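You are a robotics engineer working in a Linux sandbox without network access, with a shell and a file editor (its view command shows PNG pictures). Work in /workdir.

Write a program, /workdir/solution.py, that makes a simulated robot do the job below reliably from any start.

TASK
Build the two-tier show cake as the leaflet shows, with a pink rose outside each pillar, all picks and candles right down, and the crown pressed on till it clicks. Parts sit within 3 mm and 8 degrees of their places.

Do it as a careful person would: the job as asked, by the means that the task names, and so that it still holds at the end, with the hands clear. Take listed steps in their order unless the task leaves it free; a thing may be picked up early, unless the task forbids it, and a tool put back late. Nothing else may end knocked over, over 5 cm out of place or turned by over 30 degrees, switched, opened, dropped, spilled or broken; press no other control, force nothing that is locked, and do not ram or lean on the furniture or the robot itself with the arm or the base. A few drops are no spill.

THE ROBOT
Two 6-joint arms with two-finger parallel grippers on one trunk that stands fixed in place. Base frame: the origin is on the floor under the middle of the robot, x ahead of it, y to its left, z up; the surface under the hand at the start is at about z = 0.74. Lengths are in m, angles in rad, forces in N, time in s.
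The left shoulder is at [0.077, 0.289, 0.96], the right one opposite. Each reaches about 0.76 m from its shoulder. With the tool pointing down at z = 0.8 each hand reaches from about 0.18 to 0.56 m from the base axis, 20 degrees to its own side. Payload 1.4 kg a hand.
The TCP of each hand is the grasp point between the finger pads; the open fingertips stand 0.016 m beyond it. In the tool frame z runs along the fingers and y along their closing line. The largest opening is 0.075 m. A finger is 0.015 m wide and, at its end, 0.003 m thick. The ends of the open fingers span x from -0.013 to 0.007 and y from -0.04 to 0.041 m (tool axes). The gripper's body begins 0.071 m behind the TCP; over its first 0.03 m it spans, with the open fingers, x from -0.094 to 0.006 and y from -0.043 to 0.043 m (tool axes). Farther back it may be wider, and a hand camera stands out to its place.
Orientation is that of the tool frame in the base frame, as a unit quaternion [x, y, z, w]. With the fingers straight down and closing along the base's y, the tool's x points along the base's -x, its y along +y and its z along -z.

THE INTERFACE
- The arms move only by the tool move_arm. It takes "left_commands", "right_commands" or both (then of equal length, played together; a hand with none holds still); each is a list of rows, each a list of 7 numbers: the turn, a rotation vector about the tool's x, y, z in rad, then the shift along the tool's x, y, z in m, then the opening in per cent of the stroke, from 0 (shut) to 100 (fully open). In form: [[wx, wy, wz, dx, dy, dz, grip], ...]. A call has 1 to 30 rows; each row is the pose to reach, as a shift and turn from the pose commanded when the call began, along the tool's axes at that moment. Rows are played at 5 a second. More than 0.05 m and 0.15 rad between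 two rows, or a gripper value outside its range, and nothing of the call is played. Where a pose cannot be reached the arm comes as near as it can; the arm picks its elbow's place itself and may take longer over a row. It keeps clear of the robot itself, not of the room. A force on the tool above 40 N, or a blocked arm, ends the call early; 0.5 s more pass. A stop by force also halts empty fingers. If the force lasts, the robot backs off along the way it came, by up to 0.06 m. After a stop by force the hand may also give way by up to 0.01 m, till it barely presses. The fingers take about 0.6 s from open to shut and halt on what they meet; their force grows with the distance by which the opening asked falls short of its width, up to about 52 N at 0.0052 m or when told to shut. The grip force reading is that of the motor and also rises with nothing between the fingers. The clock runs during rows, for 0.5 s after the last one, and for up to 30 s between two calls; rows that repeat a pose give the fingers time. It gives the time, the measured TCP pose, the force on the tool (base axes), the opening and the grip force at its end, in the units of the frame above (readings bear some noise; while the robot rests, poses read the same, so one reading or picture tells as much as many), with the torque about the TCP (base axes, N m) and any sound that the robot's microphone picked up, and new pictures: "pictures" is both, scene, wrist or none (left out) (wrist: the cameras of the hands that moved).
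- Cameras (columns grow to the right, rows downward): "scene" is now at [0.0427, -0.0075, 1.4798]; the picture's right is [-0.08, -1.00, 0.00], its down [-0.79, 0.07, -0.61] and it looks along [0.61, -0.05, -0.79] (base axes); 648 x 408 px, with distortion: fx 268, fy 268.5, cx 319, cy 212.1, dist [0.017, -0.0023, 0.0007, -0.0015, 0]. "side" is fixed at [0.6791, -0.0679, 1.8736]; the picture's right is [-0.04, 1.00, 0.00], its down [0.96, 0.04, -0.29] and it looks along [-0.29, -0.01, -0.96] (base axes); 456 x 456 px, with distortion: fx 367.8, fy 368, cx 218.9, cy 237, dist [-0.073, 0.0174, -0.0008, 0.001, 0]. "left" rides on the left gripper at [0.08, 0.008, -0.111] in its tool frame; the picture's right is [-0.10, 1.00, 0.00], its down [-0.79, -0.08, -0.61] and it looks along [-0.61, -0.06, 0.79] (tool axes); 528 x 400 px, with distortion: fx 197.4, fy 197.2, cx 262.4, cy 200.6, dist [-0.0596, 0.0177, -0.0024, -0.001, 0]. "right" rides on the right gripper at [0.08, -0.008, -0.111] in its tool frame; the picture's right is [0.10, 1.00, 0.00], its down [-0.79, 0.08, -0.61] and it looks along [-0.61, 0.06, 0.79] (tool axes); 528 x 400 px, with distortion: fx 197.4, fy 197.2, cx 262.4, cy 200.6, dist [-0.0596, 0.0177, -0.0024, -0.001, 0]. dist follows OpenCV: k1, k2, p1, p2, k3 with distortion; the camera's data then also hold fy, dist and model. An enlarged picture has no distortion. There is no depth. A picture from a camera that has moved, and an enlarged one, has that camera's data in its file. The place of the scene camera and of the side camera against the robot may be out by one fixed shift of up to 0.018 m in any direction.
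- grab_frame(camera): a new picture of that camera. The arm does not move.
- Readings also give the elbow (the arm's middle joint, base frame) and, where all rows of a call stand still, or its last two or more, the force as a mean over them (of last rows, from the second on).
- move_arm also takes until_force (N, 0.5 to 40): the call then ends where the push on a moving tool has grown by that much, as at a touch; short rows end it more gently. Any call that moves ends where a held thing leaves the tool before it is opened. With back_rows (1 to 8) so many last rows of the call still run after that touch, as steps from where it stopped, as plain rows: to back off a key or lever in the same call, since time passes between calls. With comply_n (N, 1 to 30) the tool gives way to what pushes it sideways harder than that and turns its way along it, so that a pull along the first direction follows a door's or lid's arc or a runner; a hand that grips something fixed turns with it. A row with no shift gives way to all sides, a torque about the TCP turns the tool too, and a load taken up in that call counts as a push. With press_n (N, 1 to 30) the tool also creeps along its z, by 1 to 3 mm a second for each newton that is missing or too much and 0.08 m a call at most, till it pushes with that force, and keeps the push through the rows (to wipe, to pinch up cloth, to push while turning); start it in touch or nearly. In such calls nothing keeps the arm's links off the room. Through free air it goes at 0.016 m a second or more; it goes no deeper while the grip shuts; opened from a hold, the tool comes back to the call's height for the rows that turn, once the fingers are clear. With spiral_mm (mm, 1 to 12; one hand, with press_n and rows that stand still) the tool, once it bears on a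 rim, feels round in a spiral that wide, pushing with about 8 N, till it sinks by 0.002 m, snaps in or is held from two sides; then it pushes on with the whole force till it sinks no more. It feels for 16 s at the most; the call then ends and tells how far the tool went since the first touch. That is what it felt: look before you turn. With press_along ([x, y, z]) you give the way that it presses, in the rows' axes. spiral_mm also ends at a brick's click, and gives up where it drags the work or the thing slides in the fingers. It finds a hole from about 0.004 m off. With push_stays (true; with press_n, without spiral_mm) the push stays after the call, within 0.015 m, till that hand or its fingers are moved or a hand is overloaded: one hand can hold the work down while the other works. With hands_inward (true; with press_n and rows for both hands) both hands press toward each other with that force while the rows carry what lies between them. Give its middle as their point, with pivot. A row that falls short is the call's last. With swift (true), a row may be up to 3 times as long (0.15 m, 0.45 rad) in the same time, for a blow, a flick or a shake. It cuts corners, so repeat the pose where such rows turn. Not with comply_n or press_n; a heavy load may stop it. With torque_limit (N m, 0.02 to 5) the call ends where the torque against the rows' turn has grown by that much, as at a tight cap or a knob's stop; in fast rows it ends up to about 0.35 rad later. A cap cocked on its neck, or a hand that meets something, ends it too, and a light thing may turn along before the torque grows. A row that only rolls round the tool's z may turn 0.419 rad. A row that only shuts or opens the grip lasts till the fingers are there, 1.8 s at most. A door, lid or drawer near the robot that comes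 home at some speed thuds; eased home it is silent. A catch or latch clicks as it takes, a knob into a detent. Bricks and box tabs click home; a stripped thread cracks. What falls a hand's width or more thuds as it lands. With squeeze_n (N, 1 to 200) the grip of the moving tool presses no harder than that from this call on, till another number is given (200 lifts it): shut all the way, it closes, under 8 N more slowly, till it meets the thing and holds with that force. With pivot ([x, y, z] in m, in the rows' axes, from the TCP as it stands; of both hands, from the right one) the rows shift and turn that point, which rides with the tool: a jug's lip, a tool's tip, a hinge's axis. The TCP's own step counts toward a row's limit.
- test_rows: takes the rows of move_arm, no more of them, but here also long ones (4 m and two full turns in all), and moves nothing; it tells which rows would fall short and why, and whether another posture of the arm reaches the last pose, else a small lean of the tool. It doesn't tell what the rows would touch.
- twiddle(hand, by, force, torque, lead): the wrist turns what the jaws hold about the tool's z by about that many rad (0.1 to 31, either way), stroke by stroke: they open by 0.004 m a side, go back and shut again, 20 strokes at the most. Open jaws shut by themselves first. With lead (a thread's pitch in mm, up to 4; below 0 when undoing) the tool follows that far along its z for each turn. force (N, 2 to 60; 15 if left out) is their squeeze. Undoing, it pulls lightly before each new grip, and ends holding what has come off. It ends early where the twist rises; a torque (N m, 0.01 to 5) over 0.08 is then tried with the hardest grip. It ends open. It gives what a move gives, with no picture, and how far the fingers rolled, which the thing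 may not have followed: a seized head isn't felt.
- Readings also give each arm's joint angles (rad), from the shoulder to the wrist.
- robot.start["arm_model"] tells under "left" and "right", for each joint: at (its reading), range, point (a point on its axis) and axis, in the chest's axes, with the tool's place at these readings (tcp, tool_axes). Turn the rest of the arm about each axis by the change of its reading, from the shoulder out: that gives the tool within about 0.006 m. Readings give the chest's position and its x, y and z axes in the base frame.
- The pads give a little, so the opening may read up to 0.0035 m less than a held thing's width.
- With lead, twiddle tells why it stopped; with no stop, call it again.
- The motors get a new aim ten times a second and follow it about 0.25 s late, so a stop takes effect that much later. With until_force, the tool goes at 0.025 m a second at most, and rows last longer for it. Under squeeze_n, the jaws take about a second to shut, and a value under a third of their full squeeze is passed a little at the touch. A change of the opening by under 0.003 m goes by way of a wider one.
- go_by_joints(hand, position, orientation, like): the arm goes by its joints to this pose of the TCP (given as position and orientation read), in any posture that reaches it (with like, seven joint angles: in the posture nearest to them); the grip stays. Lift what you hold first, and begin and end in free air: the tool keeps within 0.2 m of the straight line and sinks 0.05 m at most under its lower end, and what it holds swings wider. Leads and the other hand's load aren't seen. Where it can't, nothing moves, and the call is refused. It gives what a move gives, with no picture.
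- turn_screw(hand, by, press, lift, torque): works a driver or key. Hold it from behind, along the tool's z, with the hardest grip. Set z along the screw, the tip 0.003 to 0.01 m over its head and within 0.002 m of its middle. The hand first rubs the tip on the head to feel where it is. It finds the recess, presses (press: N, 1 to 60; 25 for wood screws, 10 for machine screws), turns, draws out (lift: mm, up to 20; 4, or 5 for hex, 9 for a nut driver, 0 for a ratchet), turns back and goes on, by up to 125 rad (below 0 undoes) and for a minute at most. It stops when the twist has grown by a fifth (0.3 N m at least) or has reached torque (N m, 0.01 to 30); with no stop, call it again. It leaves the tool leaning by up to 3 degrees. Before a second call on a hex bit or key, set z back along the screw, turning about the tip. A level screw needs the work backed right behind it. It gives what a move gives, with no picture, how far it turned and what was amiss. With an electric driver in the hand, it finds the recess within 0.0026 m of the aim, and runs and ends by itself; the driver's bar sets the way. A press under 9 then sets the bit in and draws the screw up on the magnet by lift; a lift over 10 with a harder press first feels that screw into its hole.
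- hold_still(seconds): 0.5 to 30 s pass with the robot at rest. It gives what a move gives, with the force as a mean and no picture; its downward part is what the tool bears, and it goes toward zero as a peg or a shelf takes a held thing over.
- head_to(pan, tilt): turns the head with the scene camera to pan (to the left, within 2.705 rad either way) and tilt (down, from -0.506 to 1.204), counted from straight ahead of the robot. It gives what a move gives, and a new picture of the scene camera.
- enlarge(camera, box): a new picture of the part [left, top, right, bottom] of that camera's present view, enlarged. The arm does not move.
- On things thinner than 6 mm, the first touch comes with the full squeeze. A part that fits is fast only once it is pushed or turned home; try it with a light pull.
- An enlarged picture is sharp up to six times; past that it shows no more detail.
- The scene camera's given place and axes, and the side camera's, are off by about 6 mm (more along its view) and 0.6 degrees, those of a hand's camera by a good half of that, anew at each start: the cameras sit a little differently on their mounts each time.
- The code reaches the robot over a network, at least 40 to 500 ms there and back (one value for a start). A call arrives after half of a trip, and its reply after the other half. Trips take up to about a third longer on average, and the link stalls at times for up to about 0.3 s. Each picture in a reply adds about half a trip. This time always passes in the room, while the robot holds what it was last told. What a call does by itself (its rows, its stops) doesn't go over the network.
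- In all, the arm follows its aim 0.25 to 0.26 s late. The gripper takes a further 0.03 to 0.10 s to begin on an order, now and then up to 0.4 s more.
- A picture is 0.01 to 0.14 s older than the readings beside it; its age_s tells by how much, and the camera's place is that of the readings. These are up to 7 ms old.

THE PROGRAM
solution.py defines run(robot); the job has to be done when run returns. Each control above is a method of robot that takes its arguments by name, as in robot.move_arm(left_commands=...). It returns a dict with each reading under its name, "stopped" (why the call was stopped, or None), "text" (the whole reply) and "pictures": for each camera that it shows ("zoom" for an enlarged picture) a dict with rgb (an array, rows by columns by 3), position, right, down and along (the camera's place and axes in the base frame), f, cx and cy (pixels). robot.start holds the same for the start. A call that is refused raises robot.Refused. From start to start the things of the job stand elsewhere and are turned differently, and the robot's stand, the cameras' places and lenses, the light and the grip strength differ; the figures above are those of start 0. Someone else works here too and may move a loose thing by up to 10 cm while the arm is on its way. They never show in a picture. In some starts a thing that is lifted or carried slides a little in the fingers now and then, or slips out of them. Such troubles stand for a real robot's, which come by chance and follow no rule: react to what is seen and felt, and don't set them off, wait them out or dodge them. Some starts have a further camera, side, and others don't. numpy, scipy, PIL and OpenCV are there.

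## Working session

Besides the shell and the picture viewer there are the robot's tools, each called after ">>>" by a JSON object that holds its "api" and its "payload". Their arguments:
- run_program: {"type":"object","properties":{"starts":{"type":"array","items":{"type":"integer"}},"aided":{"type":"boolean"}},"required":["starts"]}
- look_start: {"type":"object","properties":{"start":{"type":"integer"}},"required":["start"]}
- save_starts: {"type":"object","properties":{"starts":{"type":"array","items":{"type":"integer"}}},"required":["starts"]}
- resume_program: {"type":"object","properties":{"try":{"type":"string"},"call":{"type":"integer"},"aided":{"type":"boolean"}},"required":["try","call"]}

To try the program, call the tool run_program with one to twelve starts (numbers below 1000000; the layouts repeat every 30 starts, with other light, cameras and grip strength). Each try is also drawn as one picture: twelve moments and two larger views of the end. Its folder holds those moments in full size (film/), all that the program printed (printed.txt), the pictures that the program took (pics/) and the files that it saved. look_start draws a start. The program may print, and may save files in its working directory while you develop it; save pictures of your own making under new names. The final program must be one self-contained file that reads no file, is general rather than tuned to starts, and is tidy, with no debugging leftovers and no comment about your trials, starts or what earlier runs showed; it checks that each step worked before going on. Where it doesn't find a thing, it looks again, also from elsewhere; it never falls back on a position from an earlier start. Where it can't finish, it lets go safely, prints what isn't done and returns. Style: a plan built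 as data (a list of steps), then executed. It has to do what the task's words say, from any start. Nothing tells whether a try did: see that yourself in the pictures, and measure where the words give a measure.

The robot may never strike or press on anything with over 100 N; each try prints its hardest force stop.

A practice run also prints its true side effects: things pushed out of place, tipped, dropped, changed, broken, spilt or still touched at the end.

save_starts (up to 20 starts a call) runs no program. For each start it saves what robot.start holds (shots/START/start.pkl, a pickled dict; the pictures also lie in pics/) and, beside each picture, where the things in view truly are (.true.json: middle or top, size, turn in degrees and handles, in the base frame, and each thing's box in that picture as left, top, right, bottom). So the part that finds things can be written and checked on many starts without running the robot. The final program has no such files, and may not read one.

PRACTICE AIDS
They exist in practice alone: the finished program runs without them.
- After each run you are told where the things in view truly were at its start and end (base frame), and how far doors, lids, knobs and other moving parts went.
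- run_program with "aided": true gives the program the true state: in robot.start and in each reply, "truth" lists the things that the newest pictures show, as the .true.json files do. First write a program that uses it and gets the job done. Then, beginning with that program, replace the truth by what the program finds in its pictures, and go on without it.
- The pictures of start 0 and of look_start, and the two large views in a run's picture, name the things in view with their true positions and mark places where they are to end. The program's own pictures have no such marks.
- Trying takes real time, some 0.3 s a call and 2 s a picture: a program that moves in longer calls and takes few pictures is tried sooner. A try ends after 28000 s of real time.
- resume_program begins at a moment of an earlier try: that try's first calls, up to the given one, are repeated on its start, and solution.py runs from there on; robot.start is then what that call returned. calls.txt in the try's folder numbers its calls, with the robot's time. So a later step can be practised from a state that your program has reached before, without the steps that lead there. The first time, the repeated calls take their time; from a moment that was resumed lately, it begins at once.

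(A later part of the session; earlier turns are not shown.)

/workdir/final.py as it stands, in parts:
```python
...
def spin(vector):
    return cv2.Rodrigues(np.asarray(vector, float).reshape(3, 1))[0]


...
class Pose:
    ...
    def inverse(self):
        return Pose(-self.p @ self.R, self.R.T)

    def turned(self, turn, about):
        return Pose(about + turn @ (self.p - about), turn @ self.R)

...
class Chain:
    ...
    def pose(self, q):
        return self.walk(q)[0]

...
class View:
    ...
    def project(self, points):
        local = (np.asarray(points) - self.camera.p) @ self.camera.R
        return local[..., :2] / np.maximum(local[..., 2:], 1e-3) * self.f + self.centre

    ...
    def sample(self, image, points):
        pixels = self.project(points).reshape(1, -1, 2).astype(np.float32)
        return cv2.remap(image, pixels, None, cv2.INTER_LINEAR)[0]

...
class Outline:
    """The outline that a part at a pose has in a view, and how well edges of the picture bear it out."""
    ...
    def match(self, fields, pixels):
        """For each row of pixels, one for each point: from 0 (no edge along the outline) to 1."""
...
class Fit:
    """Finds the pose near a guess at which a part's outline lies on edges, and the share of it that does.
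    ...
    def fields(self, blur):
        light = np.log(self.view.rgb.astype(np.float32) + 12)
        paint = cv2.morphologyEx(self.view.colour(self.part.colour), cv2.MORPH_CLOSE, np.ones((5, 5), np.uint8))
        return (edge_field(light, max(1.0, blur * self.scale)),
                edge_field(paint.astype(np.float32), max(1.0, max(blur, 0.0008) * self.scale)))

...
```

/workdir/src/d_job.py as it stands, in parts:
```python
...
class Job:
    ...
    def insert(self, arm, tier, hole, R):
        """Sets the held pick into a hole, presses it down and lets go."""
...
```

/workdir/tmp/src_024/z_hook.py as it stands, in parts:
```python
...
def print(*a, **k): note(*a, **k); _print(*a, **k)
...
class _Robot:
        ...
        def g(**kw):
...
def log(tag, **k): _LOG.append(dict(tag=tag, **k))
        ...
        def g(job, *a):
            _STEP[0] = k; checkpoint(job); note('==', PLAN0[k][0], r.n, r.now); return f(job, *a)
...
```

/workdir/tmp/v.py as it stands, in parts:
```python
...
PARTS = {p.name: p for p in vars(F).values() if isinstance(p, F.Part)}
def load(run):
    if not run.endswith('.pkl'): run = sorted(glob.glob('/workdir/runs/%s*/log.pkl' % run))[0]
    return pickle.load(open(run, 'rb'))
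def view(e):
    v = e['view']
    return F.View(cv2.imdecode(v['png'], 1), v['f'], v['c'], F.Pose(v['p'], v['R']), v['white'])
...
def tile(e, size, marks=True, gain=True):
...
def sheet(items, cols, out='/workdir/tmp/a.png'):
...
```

View /workdir/runs/033_start69/film.png

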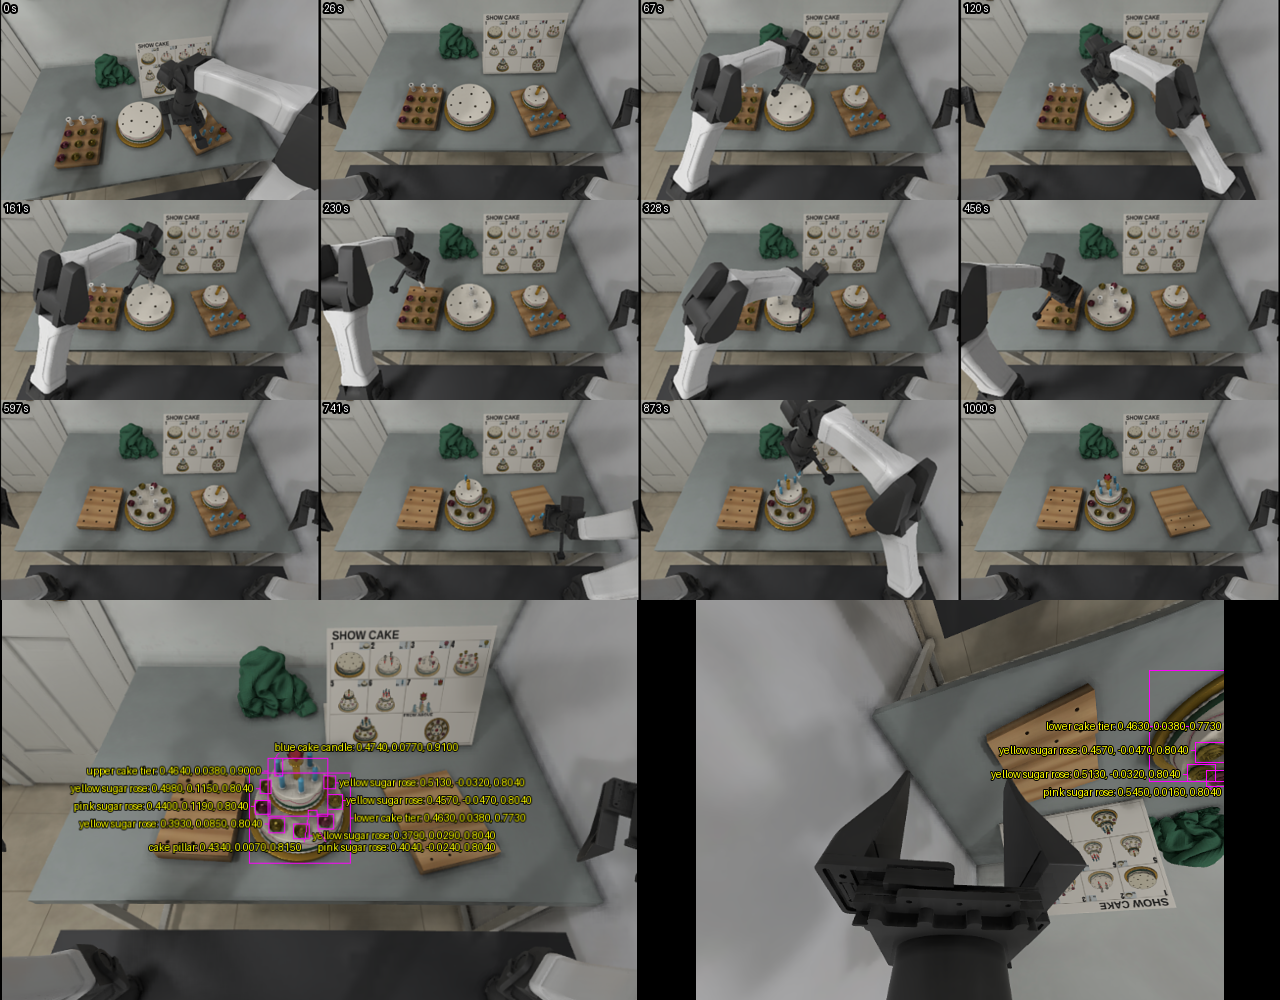

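```bash
cd /workdir; sed -n 1,8p runs/033_start63/dbg.txt | cut -c1-250; sed -n 55,116p runs/033_start63/dbg.txt | cut -c1-200; cat tmp/v.py; grep -c BLOCKED runs/033_*/dbg.txt
```

```text
== look over the table 0 0
found lower tier [ 0.4776 -0.0114  0.806 ] -2.017029936882594 None
found upper tier [ 0.508  -0.2917  0.802 ] -0.30505937459663107 None
== calibrate the arms 6 9.4
left calibrated 11 True [0.5 0.6 0.5 0.8 0.8 1.2 1.3 0.5 0.7 0.6 0.6] [-0.1 -0.8 -0.   2.4  0.6  1.7] [ 1.1  2.1  2.7  0.3  8.5 -5.5 -0.1] [ 0.4846 -0.0159  0.806 ] -2.0138632496137103
found lower tier [ 0.4779 -0.0113  0.806 ] -2.0166534339949473 (np.float64(0.00026040398050392705), np.float64(0.0003765028876467902))
right calibrated 11 True [0.4 0.3 0.7 0.7 0.7 0.9 1.  0.4 0.8 0.7 0.5] [-0.  -1.1  0.1  0.1 -0.5 -1.1] [1.  2.1 2.6 0.3 3.1 1.  0.1] [ 0.4882 -0.007   0.806 ] -2.0118085075137895
found lower tier [ 0.4779 -0.0113  0.806 ] -2.0166534339949473 (np.float64(0.0), np.float64(0.0))
   put 0.0 0.0 elbow 1.21
   tier [2, 3, 6, 7, 8, 9, 10, 11] 10 [-0.8 -0.3 -0.6] 0.8 0.8059
   tier [2, 3, 6, 7, 8, 9, 10, 11] 10 [-0.1 -0.4 -0.1] 0.8 0.8058
   room 24.3 drop 0.0
   held 0.5 moved [ 0.5  0.9 -0.2] [ 0.9 -0.4] * tilt 1.0 err [-0.6 -0.3 -9. ]
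   held 0.53 moved [ 0.4  1.1 -0.2] [ 1.1 -0.3] - tilt 1.4 err [ 0.4 -0.4 -3.1]
   depth 5.6 [0.3 1.4] full 27.6 off [1. 0.]
   seated False 0.62 [-1.2  0.   1.1] 2.0
   seated True 0.79 [-0.3 -0.2  0.4] 0.2
== set the pink roses 172 238.9
pink rose 6 t 238.9 172
   plan left 4.7 [ 40. -30.]
   above 0.95 [0.472  0.336  0.7479] [ 1.4 -2.4 -0.1]
   at 0.92 [ 0.5 -0.5  0.9] z 748.8 err [  0.6  -1.6 -19.3]
   at 0.83 [ 0.5 -0.1  0.2] z 749.0 err [ 0.7 -0.9  0.1]
   at 0.83 [ 0.3 -0.4 -0. ] z 749.0 err [0.7 0.3 0.4]
   width 0.0285
   put 3.0 0.0 elbow 0.9
   tier [3, 5, 6, 7, 8, 9, 10, 11] 9 [0.4 0.7 0.7] 0.89 0.8066
   tier [4, 6, 7] 9 [-1.2 -1.2 -0.9] 0.75 0.8056
   room -2.7 drop 10.1
   held 0.56 moved [-0.2  0.3 -0.2] [0.7 0.1] SLID 0.72 [ 7.6  0.4 -1.3] [ 1.6 -4.7] * tilt 5.0 err [-9.1 -0.9 -8.8]
   held 0.64 moved [-0.6  0.   0.2] [0.3 0.2] * tilt 0.8 err [  1.   -0.5 -10.6]
   held 0.67 moved [-0.2  0.2  0.1] [0.4 0.1] - tilt 1.1 err [ 1.  -0.7 -0.8]
   held 0.69 moved [-0.8  0.2  0.2] [0.4 0.4] - tilt 1.0 err [ 0.  -1.  -2.6]
   depth 2.2 [ 1.5 -0.4] then 2.7   BLOCKED
   held 0.64 moved [-0.7  0.1  0.2] [0.4 0.3] * tilt 0.6 err [  3.1   0.5 -11.2]
   held 0.68 moved [-0.2  0.   0.1] [0.2 0.1] * tilt 0.4 err [ -2.5   0.6 -10.9]
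   held 0.68 moved [-0.8  0.   0.1] [0.3 0.4] - tilt 0.4 err [-0.9  0.2 -5.4]
   depth 2.8 [ 2.7 -0.8] then 2.4   BLOCKED
   held 0.62 moved [-0.8  0.   0.2] [0.4 0.4] - tilt 0.8 err [  1.4   0.4 -10.9]
   held 0.66 moved [-0.7 -0.1  0.2] [0.2 0.3] * tilt 0.3 err [ -0.3   0.2 -11.1]
   held 0.65 moved [-0.8  0.1  0.1] [0.5 0.4] - tilt 0.7 err [-0.7  0.3 -5.7]
   depth 3.0 [-0.1  0.9] then 3.0   BLOCKED
   held 0.63 moved [-0.5 -0.1  0.2] [0.2 0.2] * tilt 0.3 err [  2.8  -0.1 -12.3]
   held 0.67 moved [-0.7 -0.1  0.2] [0.1 0.3] * tilt 0.4 err [ -3.4   0.  -11.5]
   held 0.66 moved [-0.7  0.1  0.2] [0.5 0.4] - tilt 1.0 err [-0.   0.4 -0.2]
   depth 3.1 [ 1.6 -0.4] then 3.1   BLOCKED
   held 0.64 moved [-0.5 -0.2  0.2] [0.2 0.3] - tilt 1.0 err [ 3.2  0.1 -5.5]
   held 0.62 moved [-0.6 -0.1  0.2] [0.2 0.4] - tilt 0.4 err [ 0.4  0.3 -4.7]
   depth -1.3 [3.2 0.3] then 2.4   BLOCKED
   held 0.68 moved [-0.1 -0.4  0. ] [-0.1  0.2] * tilt 0.3 err [ -1.7  -0.3 -19.9]
   held 0.63 moved [-0.7 -0.1  0.2] [0.4 0.4] - tilt 0.8 err [ 1.1 -0.  -4.5]
   held 0.64 moved [-0.6 -0.1  0.2] [0.4 0.4] - tilt 0.9 err [ 0.3 -0.1 -2.6]
   depth 4.0 [1.7 0.3] full 6.1 off [10.5  1. ]
   BLOCKED
   held 0.46 moved [-0.1 -0.4 -0.1] [0.1 0.1] SLID 0.72 [-14.5  -0.    3.4] [ 0.6 15.6] - tilt 15.5 err [ 18.5   0.  -10.1]
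   held 0.6 moved [ 0.2 -0.2 -0.2] [-0.1  0.1] * tilt 1.0 err [ -3.    0.5 -20.1]
   held 0.54 moved [-0.2  0.1 -0.1] [0.1 0.2] SLID 0.65 [-8.8  0.3 -0.2] [-0.   9.1] - tilt 9.6 err [ 9.4  0.  -0.3]
   held 0.58 moved [0.8 0.1 0.1] [ 0.  -0.2] SLID 0.69 [ 9.8 -0.8  1.3] [-0.4 -7.2] * tilt 7.0 err [ -8.3  -0.5 -13. ]
   held 0.63 moved [-0.4  0.4 -0. ] [0.6 0.1] * tilt 0.4 err [-1.1 -0.  -9.5]
   held 0.57 moved [-0.4  0.5  0. ] [0.6 0.1] SLID 0.7 [-10.2   0.8   0.1] [0.5 9.6] - tilt 10.0 err [11.7 -2.3 -1.7]
   held 0.69 moved [0.8 0.  0.1] [-0.2 -0.2] * tilt 0.4 err [ -1.2   0.7 -11. ]
   held 0.7 moved [ 0.9 -0.1  0.2] [-0.4 -0.2] * tilt 0.5 err [ 2.1  0.7 -2.8]
   depth 5.2 [-1.1  0.5] full 8.3 off [ 6.2 -0.2]
   BLOCKED
Trouble: the pink rose does not go into its place
   @ 262 Trouble [('set_picks', 1367), ('insert', 1345), ('enter', 1316)]
found lower tier [ 0.4896 -0.0093  0.806 ] -2.0164874183018293 (np.float64(0.001171370390676926), np.float64(-0.009341974263607167))
found upper tier [ 0.5195 -0.2895  0.802 ] -0.3052889925476022 (np.float64(0.0003633928284914489), np.float64(-0.00022961795097131699))
== set the pink roses 271 365.6
pink rose 6 t 365.6 271
"""usage: v.py run pattern cols size [from to]  -> tmp/a.png"""
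import sys, pickle, re, glob, numpy as np, cv2
sys.path.insert(0, '/workdir')
from PIL import Image, ImageDraw
import final as F
np.set_printoptions(precision=4, suppress=True, linewidth=200)
PARTS = {p.name: p for p in vars(F).values() if isinstance(p, F.Part)}
def load(run):
    if not run.endswith('.pkl'): run = sorted(glob.glob('/workdir/runs/%s*/log.pkl' % run))[0]
    return pickle.load(open(run, 'rb'))
def view(e):
    v = e['view']
    return F.View(cv2.imdecode(v['png'], 1), v['f'], v['c'], F.Pose(v['p'], v['R']), v['white'])
def draw(v, part, pose, low, img, col, k=1.0):
    o = F.Outline(v, part, pose, low)
    for x, y in (v.project(pose @ o.points) + .5) * k:
        if 0 <= x < img.shape[1] and 0 <= y < img.shape[0]: img[int(y), int(x)] = col
def tile(e, size, marks=True, gain=True):
    v = view(e); k = size / max(v.rgb.shape[:2])
    img = cv2.resize(v.rgb, None, fx=k, fy=k, interpolation=cv2.INTER_AREA if k < 1 else cv2.INTER_CUBIC)
    if gain: img = np.clip(img * (235 / np.percentile(img, 99.5)), 0, 255).astype(np.uint8)
    lab = ''
    for f in e.get('fits', []) if marks else []:
        if f['part'] in PARTS:
            draw(v, PARTS[f['part']], F.Pose(*f['guess']), f['low'], img, (0, 120, 255), k)
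            draw(v, PARTS[f['part']], F.Pose(*f['pose']), f['low'], img, (0, 255, 0), k)
        lab += ' %.2f' % f['share']
    if e['tag'] != 'scene': img = img[::-1, ::-1].copy()
    return lab, img
def sheet(items, cols, out='/workdir/tmp/a.png'):
    ims = []
    for lab, a in items:
        i = Image.fromarray(a); d = ImageDraw.Draw(i); d.rectangle((0, 0, 6 * len(lab) + 3, 12), fill=0); d.text((2, 1), lab, fill=(255, 255, 0)); ims.append(i)
    rows = [ims[k:k + cols] for k in range(0, len(ims), cols)]
    W = Image.new('RGB', (max(sum(i.width + 2 for i in r) for r in rows), sum(max(i.height for i in r) + 2 for r in rows)))
    y = 0
    for r in rows:
        x = 0
        for i in r: W.paste(i, (x, y)); x += i.width + 2
        y += max(i.height for i in r) + 2
    W.save(out)
if __name__ == '__main__':
    a = [x for x in sys.argv if not x.startswith('--')]
    L = load(a[1]); es = [e for e in L if 'view' in e and (re.search(a[2], e['tag']) or str(e['n']) in a[2].split(','))]
    if len(a) > 5: es = es[int(a[5]):int(a[6]) if len(a) > 6 else None]
    items = []
    for e in es:
        lab, img = tile(e, int(a[4]), '--raw' not in sys.argv)
        items.append(('%d %s%s' % (e['n'], e['tag'], lab), img))
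    sheet(items, int(a[3])); print(len(items))
runs/033_start60/dbg.txt:0
runs/033_start61/dbg.txt:2
runs/033_start62/dbg.txt:1
runs/033_start63/dbg.txt:10
runs/033_start64/dbg.txt:2
runs/033_start65/dbg.txt:2
runs/033_start66/dbg.txt:2
runs/033_start67/dbg.txt:7
runs/033_start68/dbg.txt:4
runs/033_start69/dbg.txt:0
runs/033_start70/dbg.txt:2
runs/033_start71/dbg.txt:1
```

```bash
cd /workdir; python3 tmp/v.py 033_start63 'in_hand' 6 260 7 31; python3 - <<'E'
import sys; sys.path.insert(0,'tmp')
from v import *
L=load('033_start63')
es=[e for e in L if 'view' in e and e['tag']=='in_hand']
print([e['n'] for e in es][:40])
E
```

```text
24
[102, 104, 106, 108, 132, 134, 136, 162, 164, 190, 192, 194, 196, 201, 203, 205, 210, 212, 214, 219, 221, 223, 228, 230, 235, 237, 239, 244, 246, 248, 250, 252, 254, 256, 258, 313, 315, 317, 339, 341]
```

View /workdir/tmp/a.png

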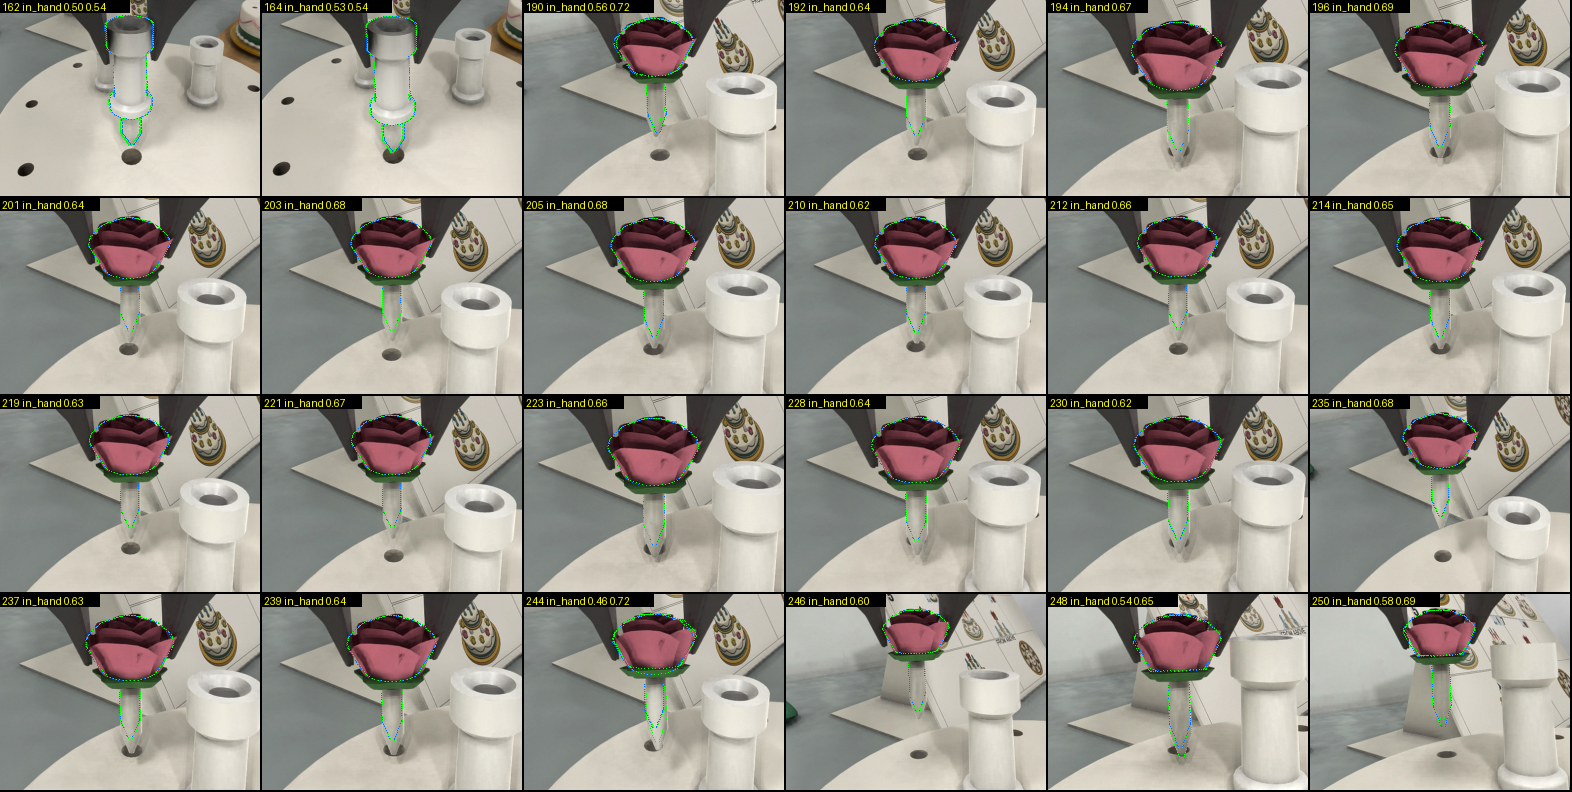

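```bash
cd /workdir; grep -c SLID runs/029_*/dbg.txt runs/033_*/dbg.txt | tr '\n' ' '; echo; grep -A3 SLID runs/029_*/dbg.txt runs/033_start6[0-24-9]/dbg.txt runs/033_start7*/dbg.txt | cut -c1-190 | head -90
```

```text
runs/029_start48/dbg.txt:0 runs/029_start49/dbg.txt:1 runs/029_start50/dbg.txt:0 runs/029_start51/dbg.txt:0 runs/029_start52/dbg.txt:0 runs/029_start53/dbg.txt:0 runs/029_start54/dbg.txt:0 runs/029_start55/dbg.txt:1 runs/029_start56/dbg.txt:0 runs/029_start57/dbg.txt:0 runs/029_start58/dbg.txt:0 runs/029_start59/dbg.txt:0 runs/033_start60/dbg.txt:0 runs/033_start61/dbg.txt:0 runs/033_start62/dbg.txt:0 runs/033_start63/dbg.txt:5 runs/033_start64/dbg.txt:2 runs/033_start65/dbg.txt:0 runs/033_start66/dbg.txt:0 runs/033_start67/dbg.txt:0 runs/033_start68/dbg.txt:0 runs/033_start69/dbg.txt:0 runs/033_start70/dbg.txt:0 runs/033_start71/dbg.txt:0 
runs/029_start49/dbg.txt:   held 0.57 moved [-0.4 -2.   0.1] [-1.9  0.5] SLID 0.68 [-1.6 -2.2  0.6] [-3.6  1.5] * tilt 3.8 err [ 0.2  2.1 -3.7]
runs/029_start49/dbg.txt-   held 0.69 moved [ 0.1  0.  -0.1] [-0.1  0. ] - tilt 3.7 err [ 0.8  0.8 -2.9]
runs/029_start49/dbg.txt-   depth 7.4 [-0.   0.8] full 27.4 off [ 0.8 -0.4]
runs/029_start49/dbg.txt-   seated False 0.51 [-0.1  1.1  1.3] 0.1
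--
runs/029_start55/dbg.txt:   held 0.29 moved [-1.7  1.1 -1.1] [0.6 0.3] SLID 0.54 [ 4.7  0.8 -7.5] [ 1.  -4.9] * tilt 4.8 err [-2.7  0.5 -1.5]
runs/029_start55/dbg.txt-   held 0.56 moved [ 0.1  0.1 -0. ] [ 0.1 -0. ] * tilt 0.5 err [-1.1 -1.3 -8.4]
runs/029_start55/dbg.txt-   held 0.53 moved [-0.  0. -0.] [ 0. -0.] * tilt 0.2 err [-0.9 -1.2 -4. ]
runs/029_start55/dbg.txt-   held 0.6 moved [-0.1  0.   0. ] [0.  0.1] - tilt 0.4 err [ 1.9  1.3 -2.5]
--
runs/033_start64/dbg.txt:   held 0.54 moved [-2.5 -0.4 -0.5] [-0.1  1.3] SLID 0.64 [-5.4 -0.1  0.1] [0.5 5.1] * tilt 4.9 err [ 6.1 -1.3 -9.5]
runs/033_start64/dbg.txt-   held 0.66 moved [-0.1 -0.   0.1] [0.2 0. ] * tilt 0.2 err [ -0.6   3.1 -11.7]
runs/033_start64/dbg.txt-   held 0.62 moved [0.4 0.  0.1] [ 0.2 -0.2] - tilt 0.8 err [ 1.5  1.6 -0.9]
runs/033_start64/dbg.txt-   held 0.57 moved [ 0.5 -0.   0.1] [ 0.1 -0.2] - tilt 0.8 err [ 0.7  0.  -1.9]
--
runs/033_start64/dbg.txt:   held 0.46 moved [-0.7  0.5 -1.4] [-0.4  0.2] SLID 0.59 [ 2.1  0.7 -3. ] [-0.4 -0.2] - tilt 0.8 err [-1.6  0.7  1.1]
runs/033_start64/dbg.txt-   held 0.57 moved [ 0.2 -0.1  0. ] [-0.1 -0.1] * tilt 0.8 err [-1.1  0.5 -3.3]
runs/033_start64/dbg.txt-   held 0.58 moved [ 0.3 -0.   0. ] [-0.1 -0.2] * tilt 0.2 err [ 0.6 -1.4 -6. ]
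runs/033_start64/dbg.txt-   held 0.58 moved [ 0.3 -0.1 -0. ] [-0.1 -0.2] * tilt 0.4 err [ 0.4 -0.6 -7.6]
```

```bash
cd /workdir; cat > tmp/s1.py <<'E'
import sys; sys.path.insert(0,'tmp')
from v import *
L=load('033_start63')
es=[e for e in L if 'view' in e and e['tag']=='in_hand' and 190<=e['n']<=258]
e0=es[0]; held=F.Pose(*e0['tool']).inverse() @ F.Pose(*e0['fits'][0]['guess'])
items=[]
for e in es:
    v=view(e); g=F.Pose(*e['tool']) @ held
    f=F.Fit(v,F.PINK,g,[0.001, 0.0005, 0.0007, 0.012, 0.015],0.0)
    w=F.Fit(v,F.PINK,g,[0.004, 0.0007, 0.004, 0.04, 0.12],0.0)
    print(e['n'],[round(x['share'],2) for x in e['fits']],'orig',round(f.share,2),((g.inverse()@f.pose).p*1e3).round(1),'wide',round(w.share,2),((g.inverse()@w.pose).p*1e3).round(1))
    if e['n'] in (190,192,203,221,235,246):
        e=dict(e,fits=[dict(part='pink rose',guess=(w.pose.p,w.pose.R),pose=(f.pose.p,f.pose.R),low=0.0,share=f.share)])
        lab,img=tile(e,500); items.append((str(e['n'])+lab,img))
sheet(items,3)
E
python3 tmp/s1.py
```

```text
190 [np.float64(0.56), np.float64(0.72)] orig 0.56 [-0.2  0.3 -0.2] wide 0.71 [ 7.8  0.4 -1.4]
192 [np.float64(0.64)] orig 0.59 [-0.4  0.7 -0.1] wide 0.68 [ 1.5  1.  -0.3]
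194 [np.float64(0.67)] orig 0.58 [-0.8  0.3 -0.2] wide 0.68 [ 5.   0.7 -0.7]
196 [np.float64(0.69)] orig 0.58 [ 0.9  0.7 -0.1] wide 0.7 [ 3.5  0.8 -0.5]
201 [np.float64(0.64)] orig 0.61 [-0.3  0.6 -0.1] wide 0.7 [ 1.9  0.9 -0.4]
203 [np.float64(0.68)] orig 0.57 [-0.7  0.7 -0.3] wide 0.69 [-2.1  1.2 -0.6]
205 [np.float64(0.68)] orig 0.62 [ 0.7  0.7 -0.1] wide 0.71 [ 3.2  0.9 -0.5]
210 [np.float64(0.62)] orig 0.61 [ 0.5  0.6 -0.1] wide 0.69 [ 0.8  1.  -0.4]
212 [np.float64(0.66)] orig 0.6 [-0.6  0.5 -0.2] wide 0.69 [ 2.   0.8 -0.5]
214 [np.float64(0.65)] orig 0.59 [ 0.6  0.7 -0.1] wide 0.68 [ 1.9  0.9 -0.6]
219 [np.float64(0.63)] orig 0.6 [ 0.5  0.5 -0.1] wide 0.69 [ 1.6  0.8 -0.5]
221 [np.float64(0.67)] orig 0.6 [ 0.8  0.5 -0.1] wide 0.69 [ 1.9  0.7 -0.6]
223 [np.float64(0.66)] orig 0.55 [-1.4  0.2 -0.2] wide 0.68 [-5.8  1.2  0.5]
228 [np.float64(0.64)] orig 0.6 [ 0.5  0.3 -0.1] wide 0.66 [ 2.3  0.5 -0.6]
230 [np.float64(0.62)] orig 0.56 [ 0.3  0.2 -0.1] wide 0.65 [-6.6  0.8  0.3]
235 [np.float64(0.68)] orig 0.58 [ 1.2  0.2 -0.2] wide 0.68 [ 4.8  0.1 -1.3]
237 [np.float64(0.63)] orig 0.57 [ 0.2  0.4 -0. ] wide 0.66 [-6.5  1.   0.2]
239 [np.float64(0.64)] orig 0.57 [ 0.3  0.3 -0. ] wide 0.67 [-6.9  1.   0.4]
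244 [np.float64(0.46), np.float64(0.72)] orig 0.57 [-0.8 -0.6 -0.1] wide 0.72 [-9.5  0.2  1.5]
246 [np.float64(0.6)] orig 0.52 [-0.4 -0.7 -0.3] wide 0.61 [-4.4 -0.3  0.2]
248 [np.float64(0.54), np.float64(0.65)] orig 0.46 [-0.5 -0.4  0. ] wide 0.65 [-15.7   0.5   2.5]
250 [np.float64(0.58), np.float64(0.69)] orig 0.57 [-0.2 -0.7 -0.2] wide 0.65 [-3.8 -0.4  0. ]
252 [np.float64(0.63)] orig 0.49 [-0.1 -0.5 -0.1] wide 0.6 [-4.6  0.3  0.6]
254 [np.float64(0.57), np.float64(0.7)] orig 0.47 [-0.4 -0.4 -0. ] wide 0.68 [-15.6   0.5   2.5]
256 [np.float64(0.69)] orig 0.52 [-0.4 -0.7 -0.2] wide 0.69 [-13.6   0.4   1.7]
258 [np.float64(0.7)] orig 0.53 [-0.5 -0.7 -0.1] wide 0.69 [-13.4   0.3   1.5]
```

View /workdir/tmp/a.png

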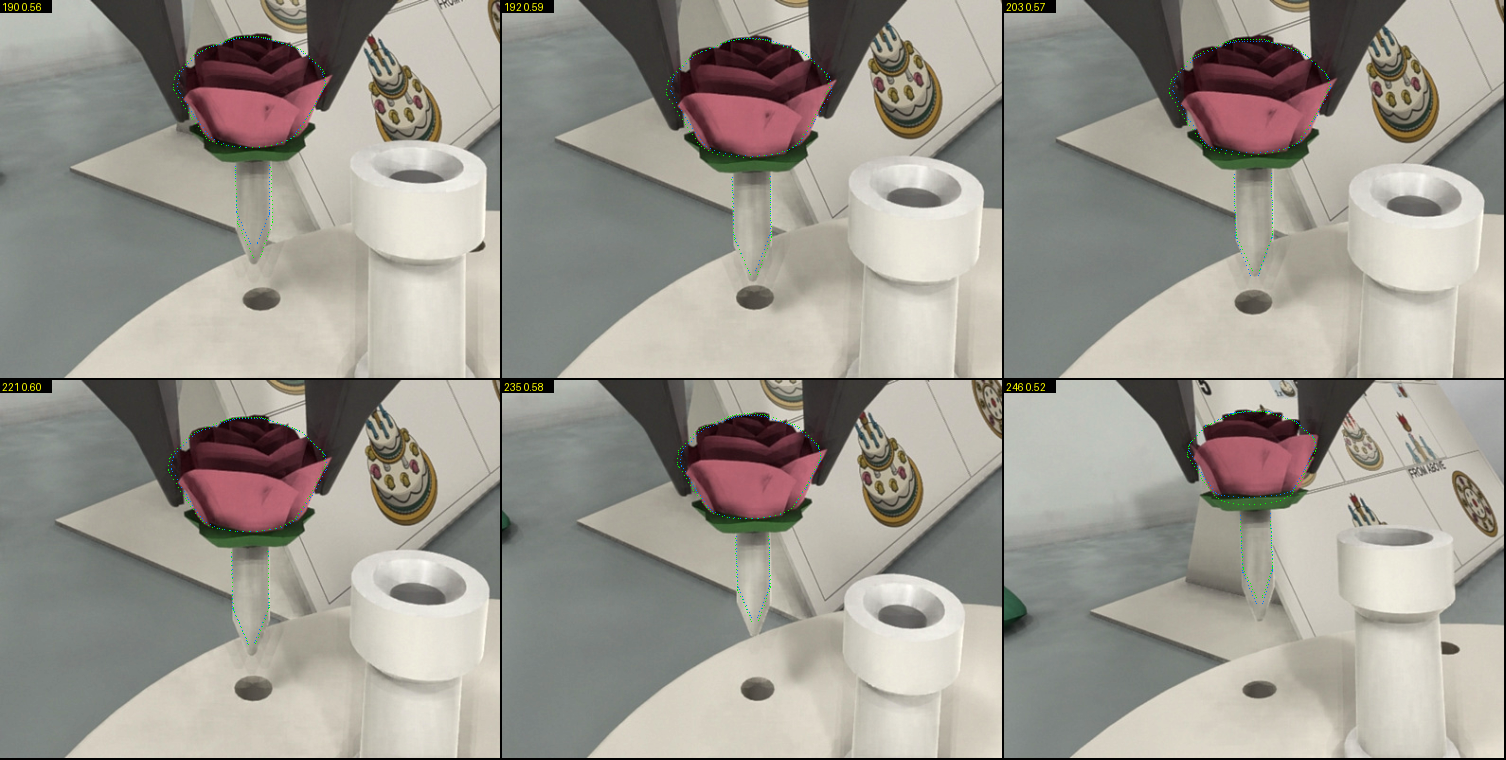

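```bash
cd /workdir; cat > tmp/s2.py <<'E'
import sys; sys.path.insert(0,'tmp')
from v import *
items=[]
for run in ('029_start49','029_start55','033_start64'):
    L=load(run)
    for e in L:
        if 'view' in e and e['tag']=='in_hand' and len(e['fits'])>1 and max(f['share'] for f in e['fits'][1:])>e['fits'][0]['share']+0.1:
            f0=e['fits'][0]; f1=max(e['fits'][1:],key=lambda f:f['share'])
            e=dict(e,fits=[dict(part=f0['part'],guess=f1['pose'],pose=f0['pose'],low=0.0,share=f0['share'])])
            lab,img=tile(e,420); items.append((run+' '+str(e['n'])+lab+' %.2f'%f1['share'],img))
sheet(items,4)
import glob
sh={}
for p in sorted(glob.glob('runs/029_*/log.pkl')+glob.glob('runs/033_*/log.pkl')):
    for e in load(p):
        if 'view' in e and e['tag']=='in_hand': sh.setdefault(e['fits'][0]['part'],[]).append(e['fits'][0]['share'])
for k,v in sh.items(): print(k,len(v),np.percentile(v,[0,1,5,25,50,75]).round(2))
E
python3 tmp/s2.py
```

```text
pillar 220 [0.29 0.45 0.48 0.52 0.56 0.59]
pink rose 285 [0.46 0.57 0.61 0.66 0.7  0.74]
yellow rose 477 [0.51 0.56 0.61 0.69 0.72 0.75]
candle 423 [0.46 0.51 0.53 0.57 0.6  0.62]
crown 65 [0.42 0.43 0.46 0.49 0.51 0.53]
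```

View /workdir/tmp/a.png

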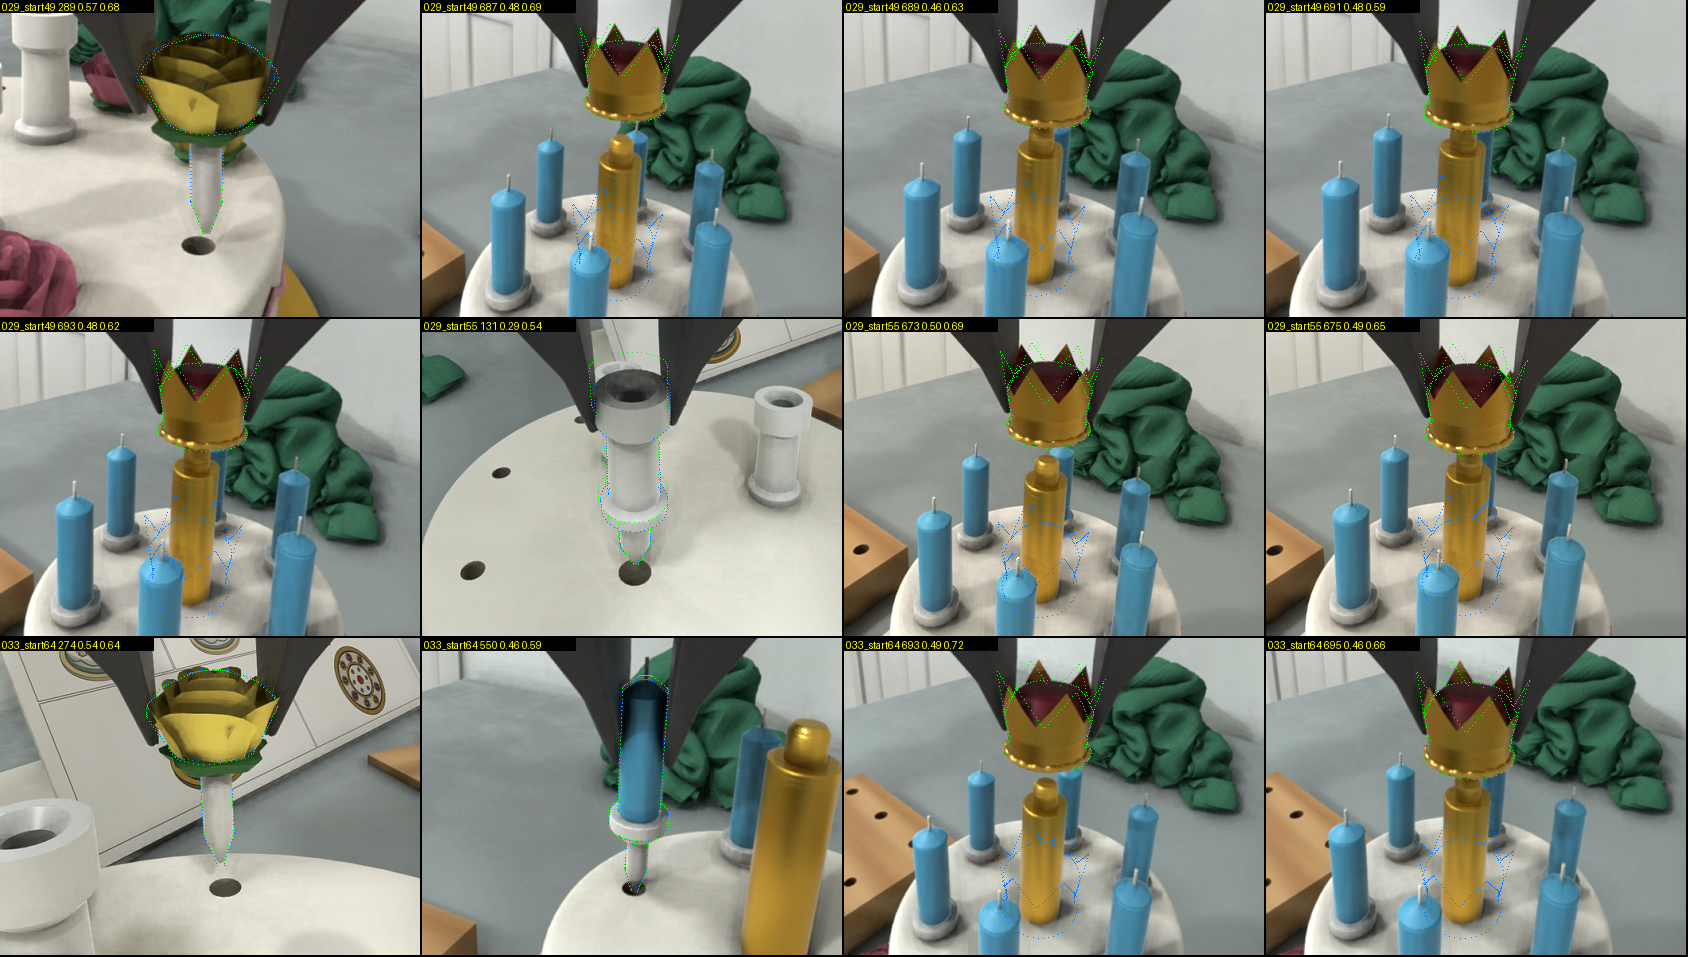

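```bash
cd /workdir; cat > tmp/s3.py <<'E'
import sys; sys.path.insert(0,'tmp')
from v import *
def parts(f):
    line=F.Outline(f.view,f.part,f.pose,0.0); fields=f.fields(0.00012)
    start=f.view.project(f.pose@line.points); way=np.linspace(-1,1,7)[:,None]
    steps=way*np.where(line.ragged,0.0012,0.0003)*f.scale
    m=np.minimum(2*line.match(fields,start+steps[...,None]*line.across).max(0),1)
    z=line.points[:,2]; out=[]
    for sel in (line.ragged, ~line.ragged&(z>0.009), ~line.ragged&(z<=0.009)):
        out.append((m[sel]@line.share[sel]/line.share[sel].sum(), line.share[sel].sum()))
    return ' '.join('%.2f(%.2f)'%o for o in out)
for run,ns in (('033_start63',(190,192,194,203,223,235,244,248,254)),('029_start49',(289,)),('033_start64',(274,))):
    L=load(run)
    es=[e for e in L if 'view' in e and e['tag']=='in_hand' and e['n'] in ns]
    e0=es[0]; held=F.Pose(*e0['tool']).inverse() @ F.Pose(*e0['fits'][0]['guess']); P=PARTS[e0['fits'][0]['part']]
    for e in es:
        v=view(e); g=F.Pose(*e['tool']) @ held
        f=F.Fit(v,P,g,[0.001, 0.0005, 0.0007, 0.012, 0.015],0.0)
        w=F.Fit(v,P,g,[0.004, 0.0007, 0.004, 0.04, 0.12],0.0)
        print(e['n'],'orig',round(f.share,2),parts(f),'| wide',round(w.share,2),parts(w),((g.inverse()@w.pose).p*1e3).round(1))
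E
python3 tmp/s3.py
```

```text
190 orig 0.56 0.88(0.39) 0.86(0.36) 0.39(0.25) | wide 0.71 0.90(0.42) 0.98(0.33) 0.44(0.25) [ 7.8  0.4 -1.4]
192 orig 0.59 0.87(0.39) 0.92(0.36) 0.35(0.25) | wide 0.68 0.89(0.40) 0.94(0.36) 0.37(0.24) [ 1.5  1.  -0.3]
194 orig 0.58 0.85(0.39) 0.90(0.36) 0.40(0.25) | wide 0.68 0.91(0.42) 0.93(0.34) 0.51(0.25) [ 5.   0.7 -0.7]
203 orig 0.57 0.86(0.39) 0.93(0.36) 0.40(0.25) | wide 0.69 0.89(0.37) 0.95(0.38) 0.59(0.24) [-2.1  1.2 -0.6]
223 orig 0.55 0.82(0.39) 0.90(0.36) 0.43(0.25) | wide 0.68 0.86(0.37) 0.92(0.39) 0.67(0.25) [-5.8  1.2  0.5]
235 orig 0.58 0.87(0.40) 0.88(0.36) 0.45(0.24) | wide 0.68 0.90(0.40) 0.87(0.35) 0.47(0.25) [ 4.8  0.1 -1.3]
244 orig 0.57 0.62(0.39) 0.88(0.36) 0.73(0.25) | wide 0.72 0.85(0.34) 0.90(0.41) 0.83(0.25) [-9.5  0.2  1.5]
248 orig 0.46 0.66(0.39) 0.73(0.36) 0.37(0.25) | wide 0.65 0.84(0.32) 0.89(0.43) 0.79(0.25) [-15.7   0.5   2.5]
254 orig 0.47 0.65(0.39) 0.86(0.36) 0.31(0.25) | wide 0.68 0.84(0.32) 0.87(0.43) 0.85(0.25) [-15.6   0.5   2.5]
289 orig 0.57 0.81(0.40) 0.73(0.36) 0.97(0.24) | wide 0.68 0.87(0.39) 0.85(0.36) 0.94(0.25) [-1.5 -2.2  0.6]
274 orig 0.54 0.85(0.39) 0.60(0.36) 0.75(0.25) | wide 0.64 0.86(0.37) 0.64(0.39) 0.76(0.25) [-5.4 -0.1  0.1]
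```

```bash
cd /workdir; cat > tmp/s4.py <<'E'
import sys; sys.path.insert(0,'tmp')
from v import *
import glob, random
random.seed(1)
es=[]
for p in sorted(glob.glob('runs/033_*/log.pkl'))[::2]:
    es+=[e for e in load(p) if 'view' in e and e['tag']=='in_hand']
for name in ('yellow rose','pillar','candle'):
    sel=random.sample([e for e in es if e['fits'][0]['part']==name],10); P=PARTS[name]
    for dz,ty in ((0,0),(0.002,0),(0.004,0),(0.007,0),(0,0.1),(0,-0.1),(0,0.2),(0,-0.2)):
        out=[];err=[]
        for e in sel:
            v=view(e); t=F.Pose(*e['fits'][0]['pose']); g=(t+F.UP*dz); g=g.turned(F.spin(g.R[:,1]*ty), g@(F.UP*P.hold))
            f=F.Fit(v,P,g,[0.001, 0.0005, 0.0007, 0.012, 0.015],0.0)
            out.append(f.share); err.append(np.linalg.norm(v.project(f.pose.p)-v.project(t.p))/f.scale*1e3)
        print(name,dz,ty,np.sort(out).round(2),'tip err',np.round(np.percentile(err,[50,90]),1))
E
python3 tmp/s4.py
```

```text
yellow rose 0 0 [0.68 0.69 0.7  0.72 0.73 0.73 0.75 0.77 0.79 0.83] tip err [0.1 0.2]
yellow rose 0.002 0 [0.67 0.67 0.68 0.71 0.71 0.72 0.74 0.76 0.77 0.81] tip err [0.1 0.1]
yellow rose 0.004 0 [0.61 0.64 0.64 0.66 0.67 0.68 0.7  0.72 0.72 0.76] tip err [0.1 0.1]
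yellow rose 0.007 0 [0.17 0.19 0.23 0.53 0.53 0.56 0.57 0.57 0.6  0.6 ] tip err [0.1 5.8]
yellow rose 0 0.1 [0.54 0.62 0.63 0.65 0.65 0.66 0.68 0.69 0.7  0.72] tip err [1.1 1.7]
yellow rose 0 -0.1 [0.52 0.55 0.57 0.59 0.6  0.6  0.61 0.64 0.65 0.67] tip err [2.8 3.1]
yellow rose 0 0.2 [0.47 0.48 0.49 0.51 0.53 0.54 0.56 0.57 0.58 0.6 ] tip err [4.5 4.8]
yellow rose 0 -0.2 [0.44 0.48 0.48 0.5  0.51 0.55 0.55 0.57 0.58 0.58] tip err [5.7 6.3]
pillar 0 0 [0.51 0.52 0.53 0.57 0.58 0.58 0.61 0.62 0.63 0.68] tip err [0.1 0.2]
pillar 0.002 0 [0.51 0.51 0.52 0.56 0.56 0.58 0.6  0.61 0.62 0.68] tip err [0.1 0.2]
pillar 0.004 0 [0.38 0.38 0.39 0.39 0.39 0.53 0.56 0.58 0.6  0.65] tip err [1.5 3.1]
pillar 0.007 0 [0.29 0.31 0.32 0.32 0.33 0.33 0.33 0.35 0.35 0.39] tip err [2.6 6.4]
pillar 0 0.1 [0.44 0.45 0.47 0.47 0.48 0.5  0.51 0.54 0.54 0.57] tip err [2.7 2.8]
pillar 0 -0.1 [0.38 0.4  0.43 0.44 0.45 0.46 0.47 0.51 0.51 0.51] tip err [2.6 3.2]
pillar 0 0.2 [0.32 0.39 0.39 0.42 0.42 0.43 0.43 0.43 0.47 0.49] tip err [5.8 6.8]
pillar 0 -0.2 [0.33 0.33 0.34 0.34 0.36 0.37 0.37 0.38 0.41 0.41] tip err [9.6 9.9]
candle 0 0 [0.53 0.6  0.61 0.61 0.62 0.62 0.63 0.64 0.64 0.68] tip err [0.  0.1]
candle 0.002 0 [0.52 0.55 0.57 0.59 0.61 0.61 0.62 0.63 0.63 0.66] tip err [0.  0.1]
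candle 0.004 0 [0.38 0.44 0.45 0.45 0.46 0.46 0.47 0.55 0.58 0.6 ] tip err [3.2 3.4]
candle 0.007 0 [0.35 0.38 0.38 0.38 0.39 0.39 0.41 0.41 0.42 0.42] tip err [4.8 5.3]
candle 0 0.1 [0.43 0.52 0.53 0.53 0.56 0.57 0.57 0.58 0.6  0.61] tip err [1.6 1.7]
candle 0 -0.1 [0.43 0.48 0.48 0.5  0.52 0.52 0.53 0.53 0.53 0.54] tip err [1.6 2. ]
candle 0 0.2 [0.37 0.42 0.45 0.46 0.46 0.46 0.46 0.47 0.48 0.54] tip err [3.9 4.3]
candle 0 -0.2 [0.41 0.43 0.44 0.44 0.47 0.47 0.48 0.49 0.51 0.51] tip err [7.9 8.3]
```

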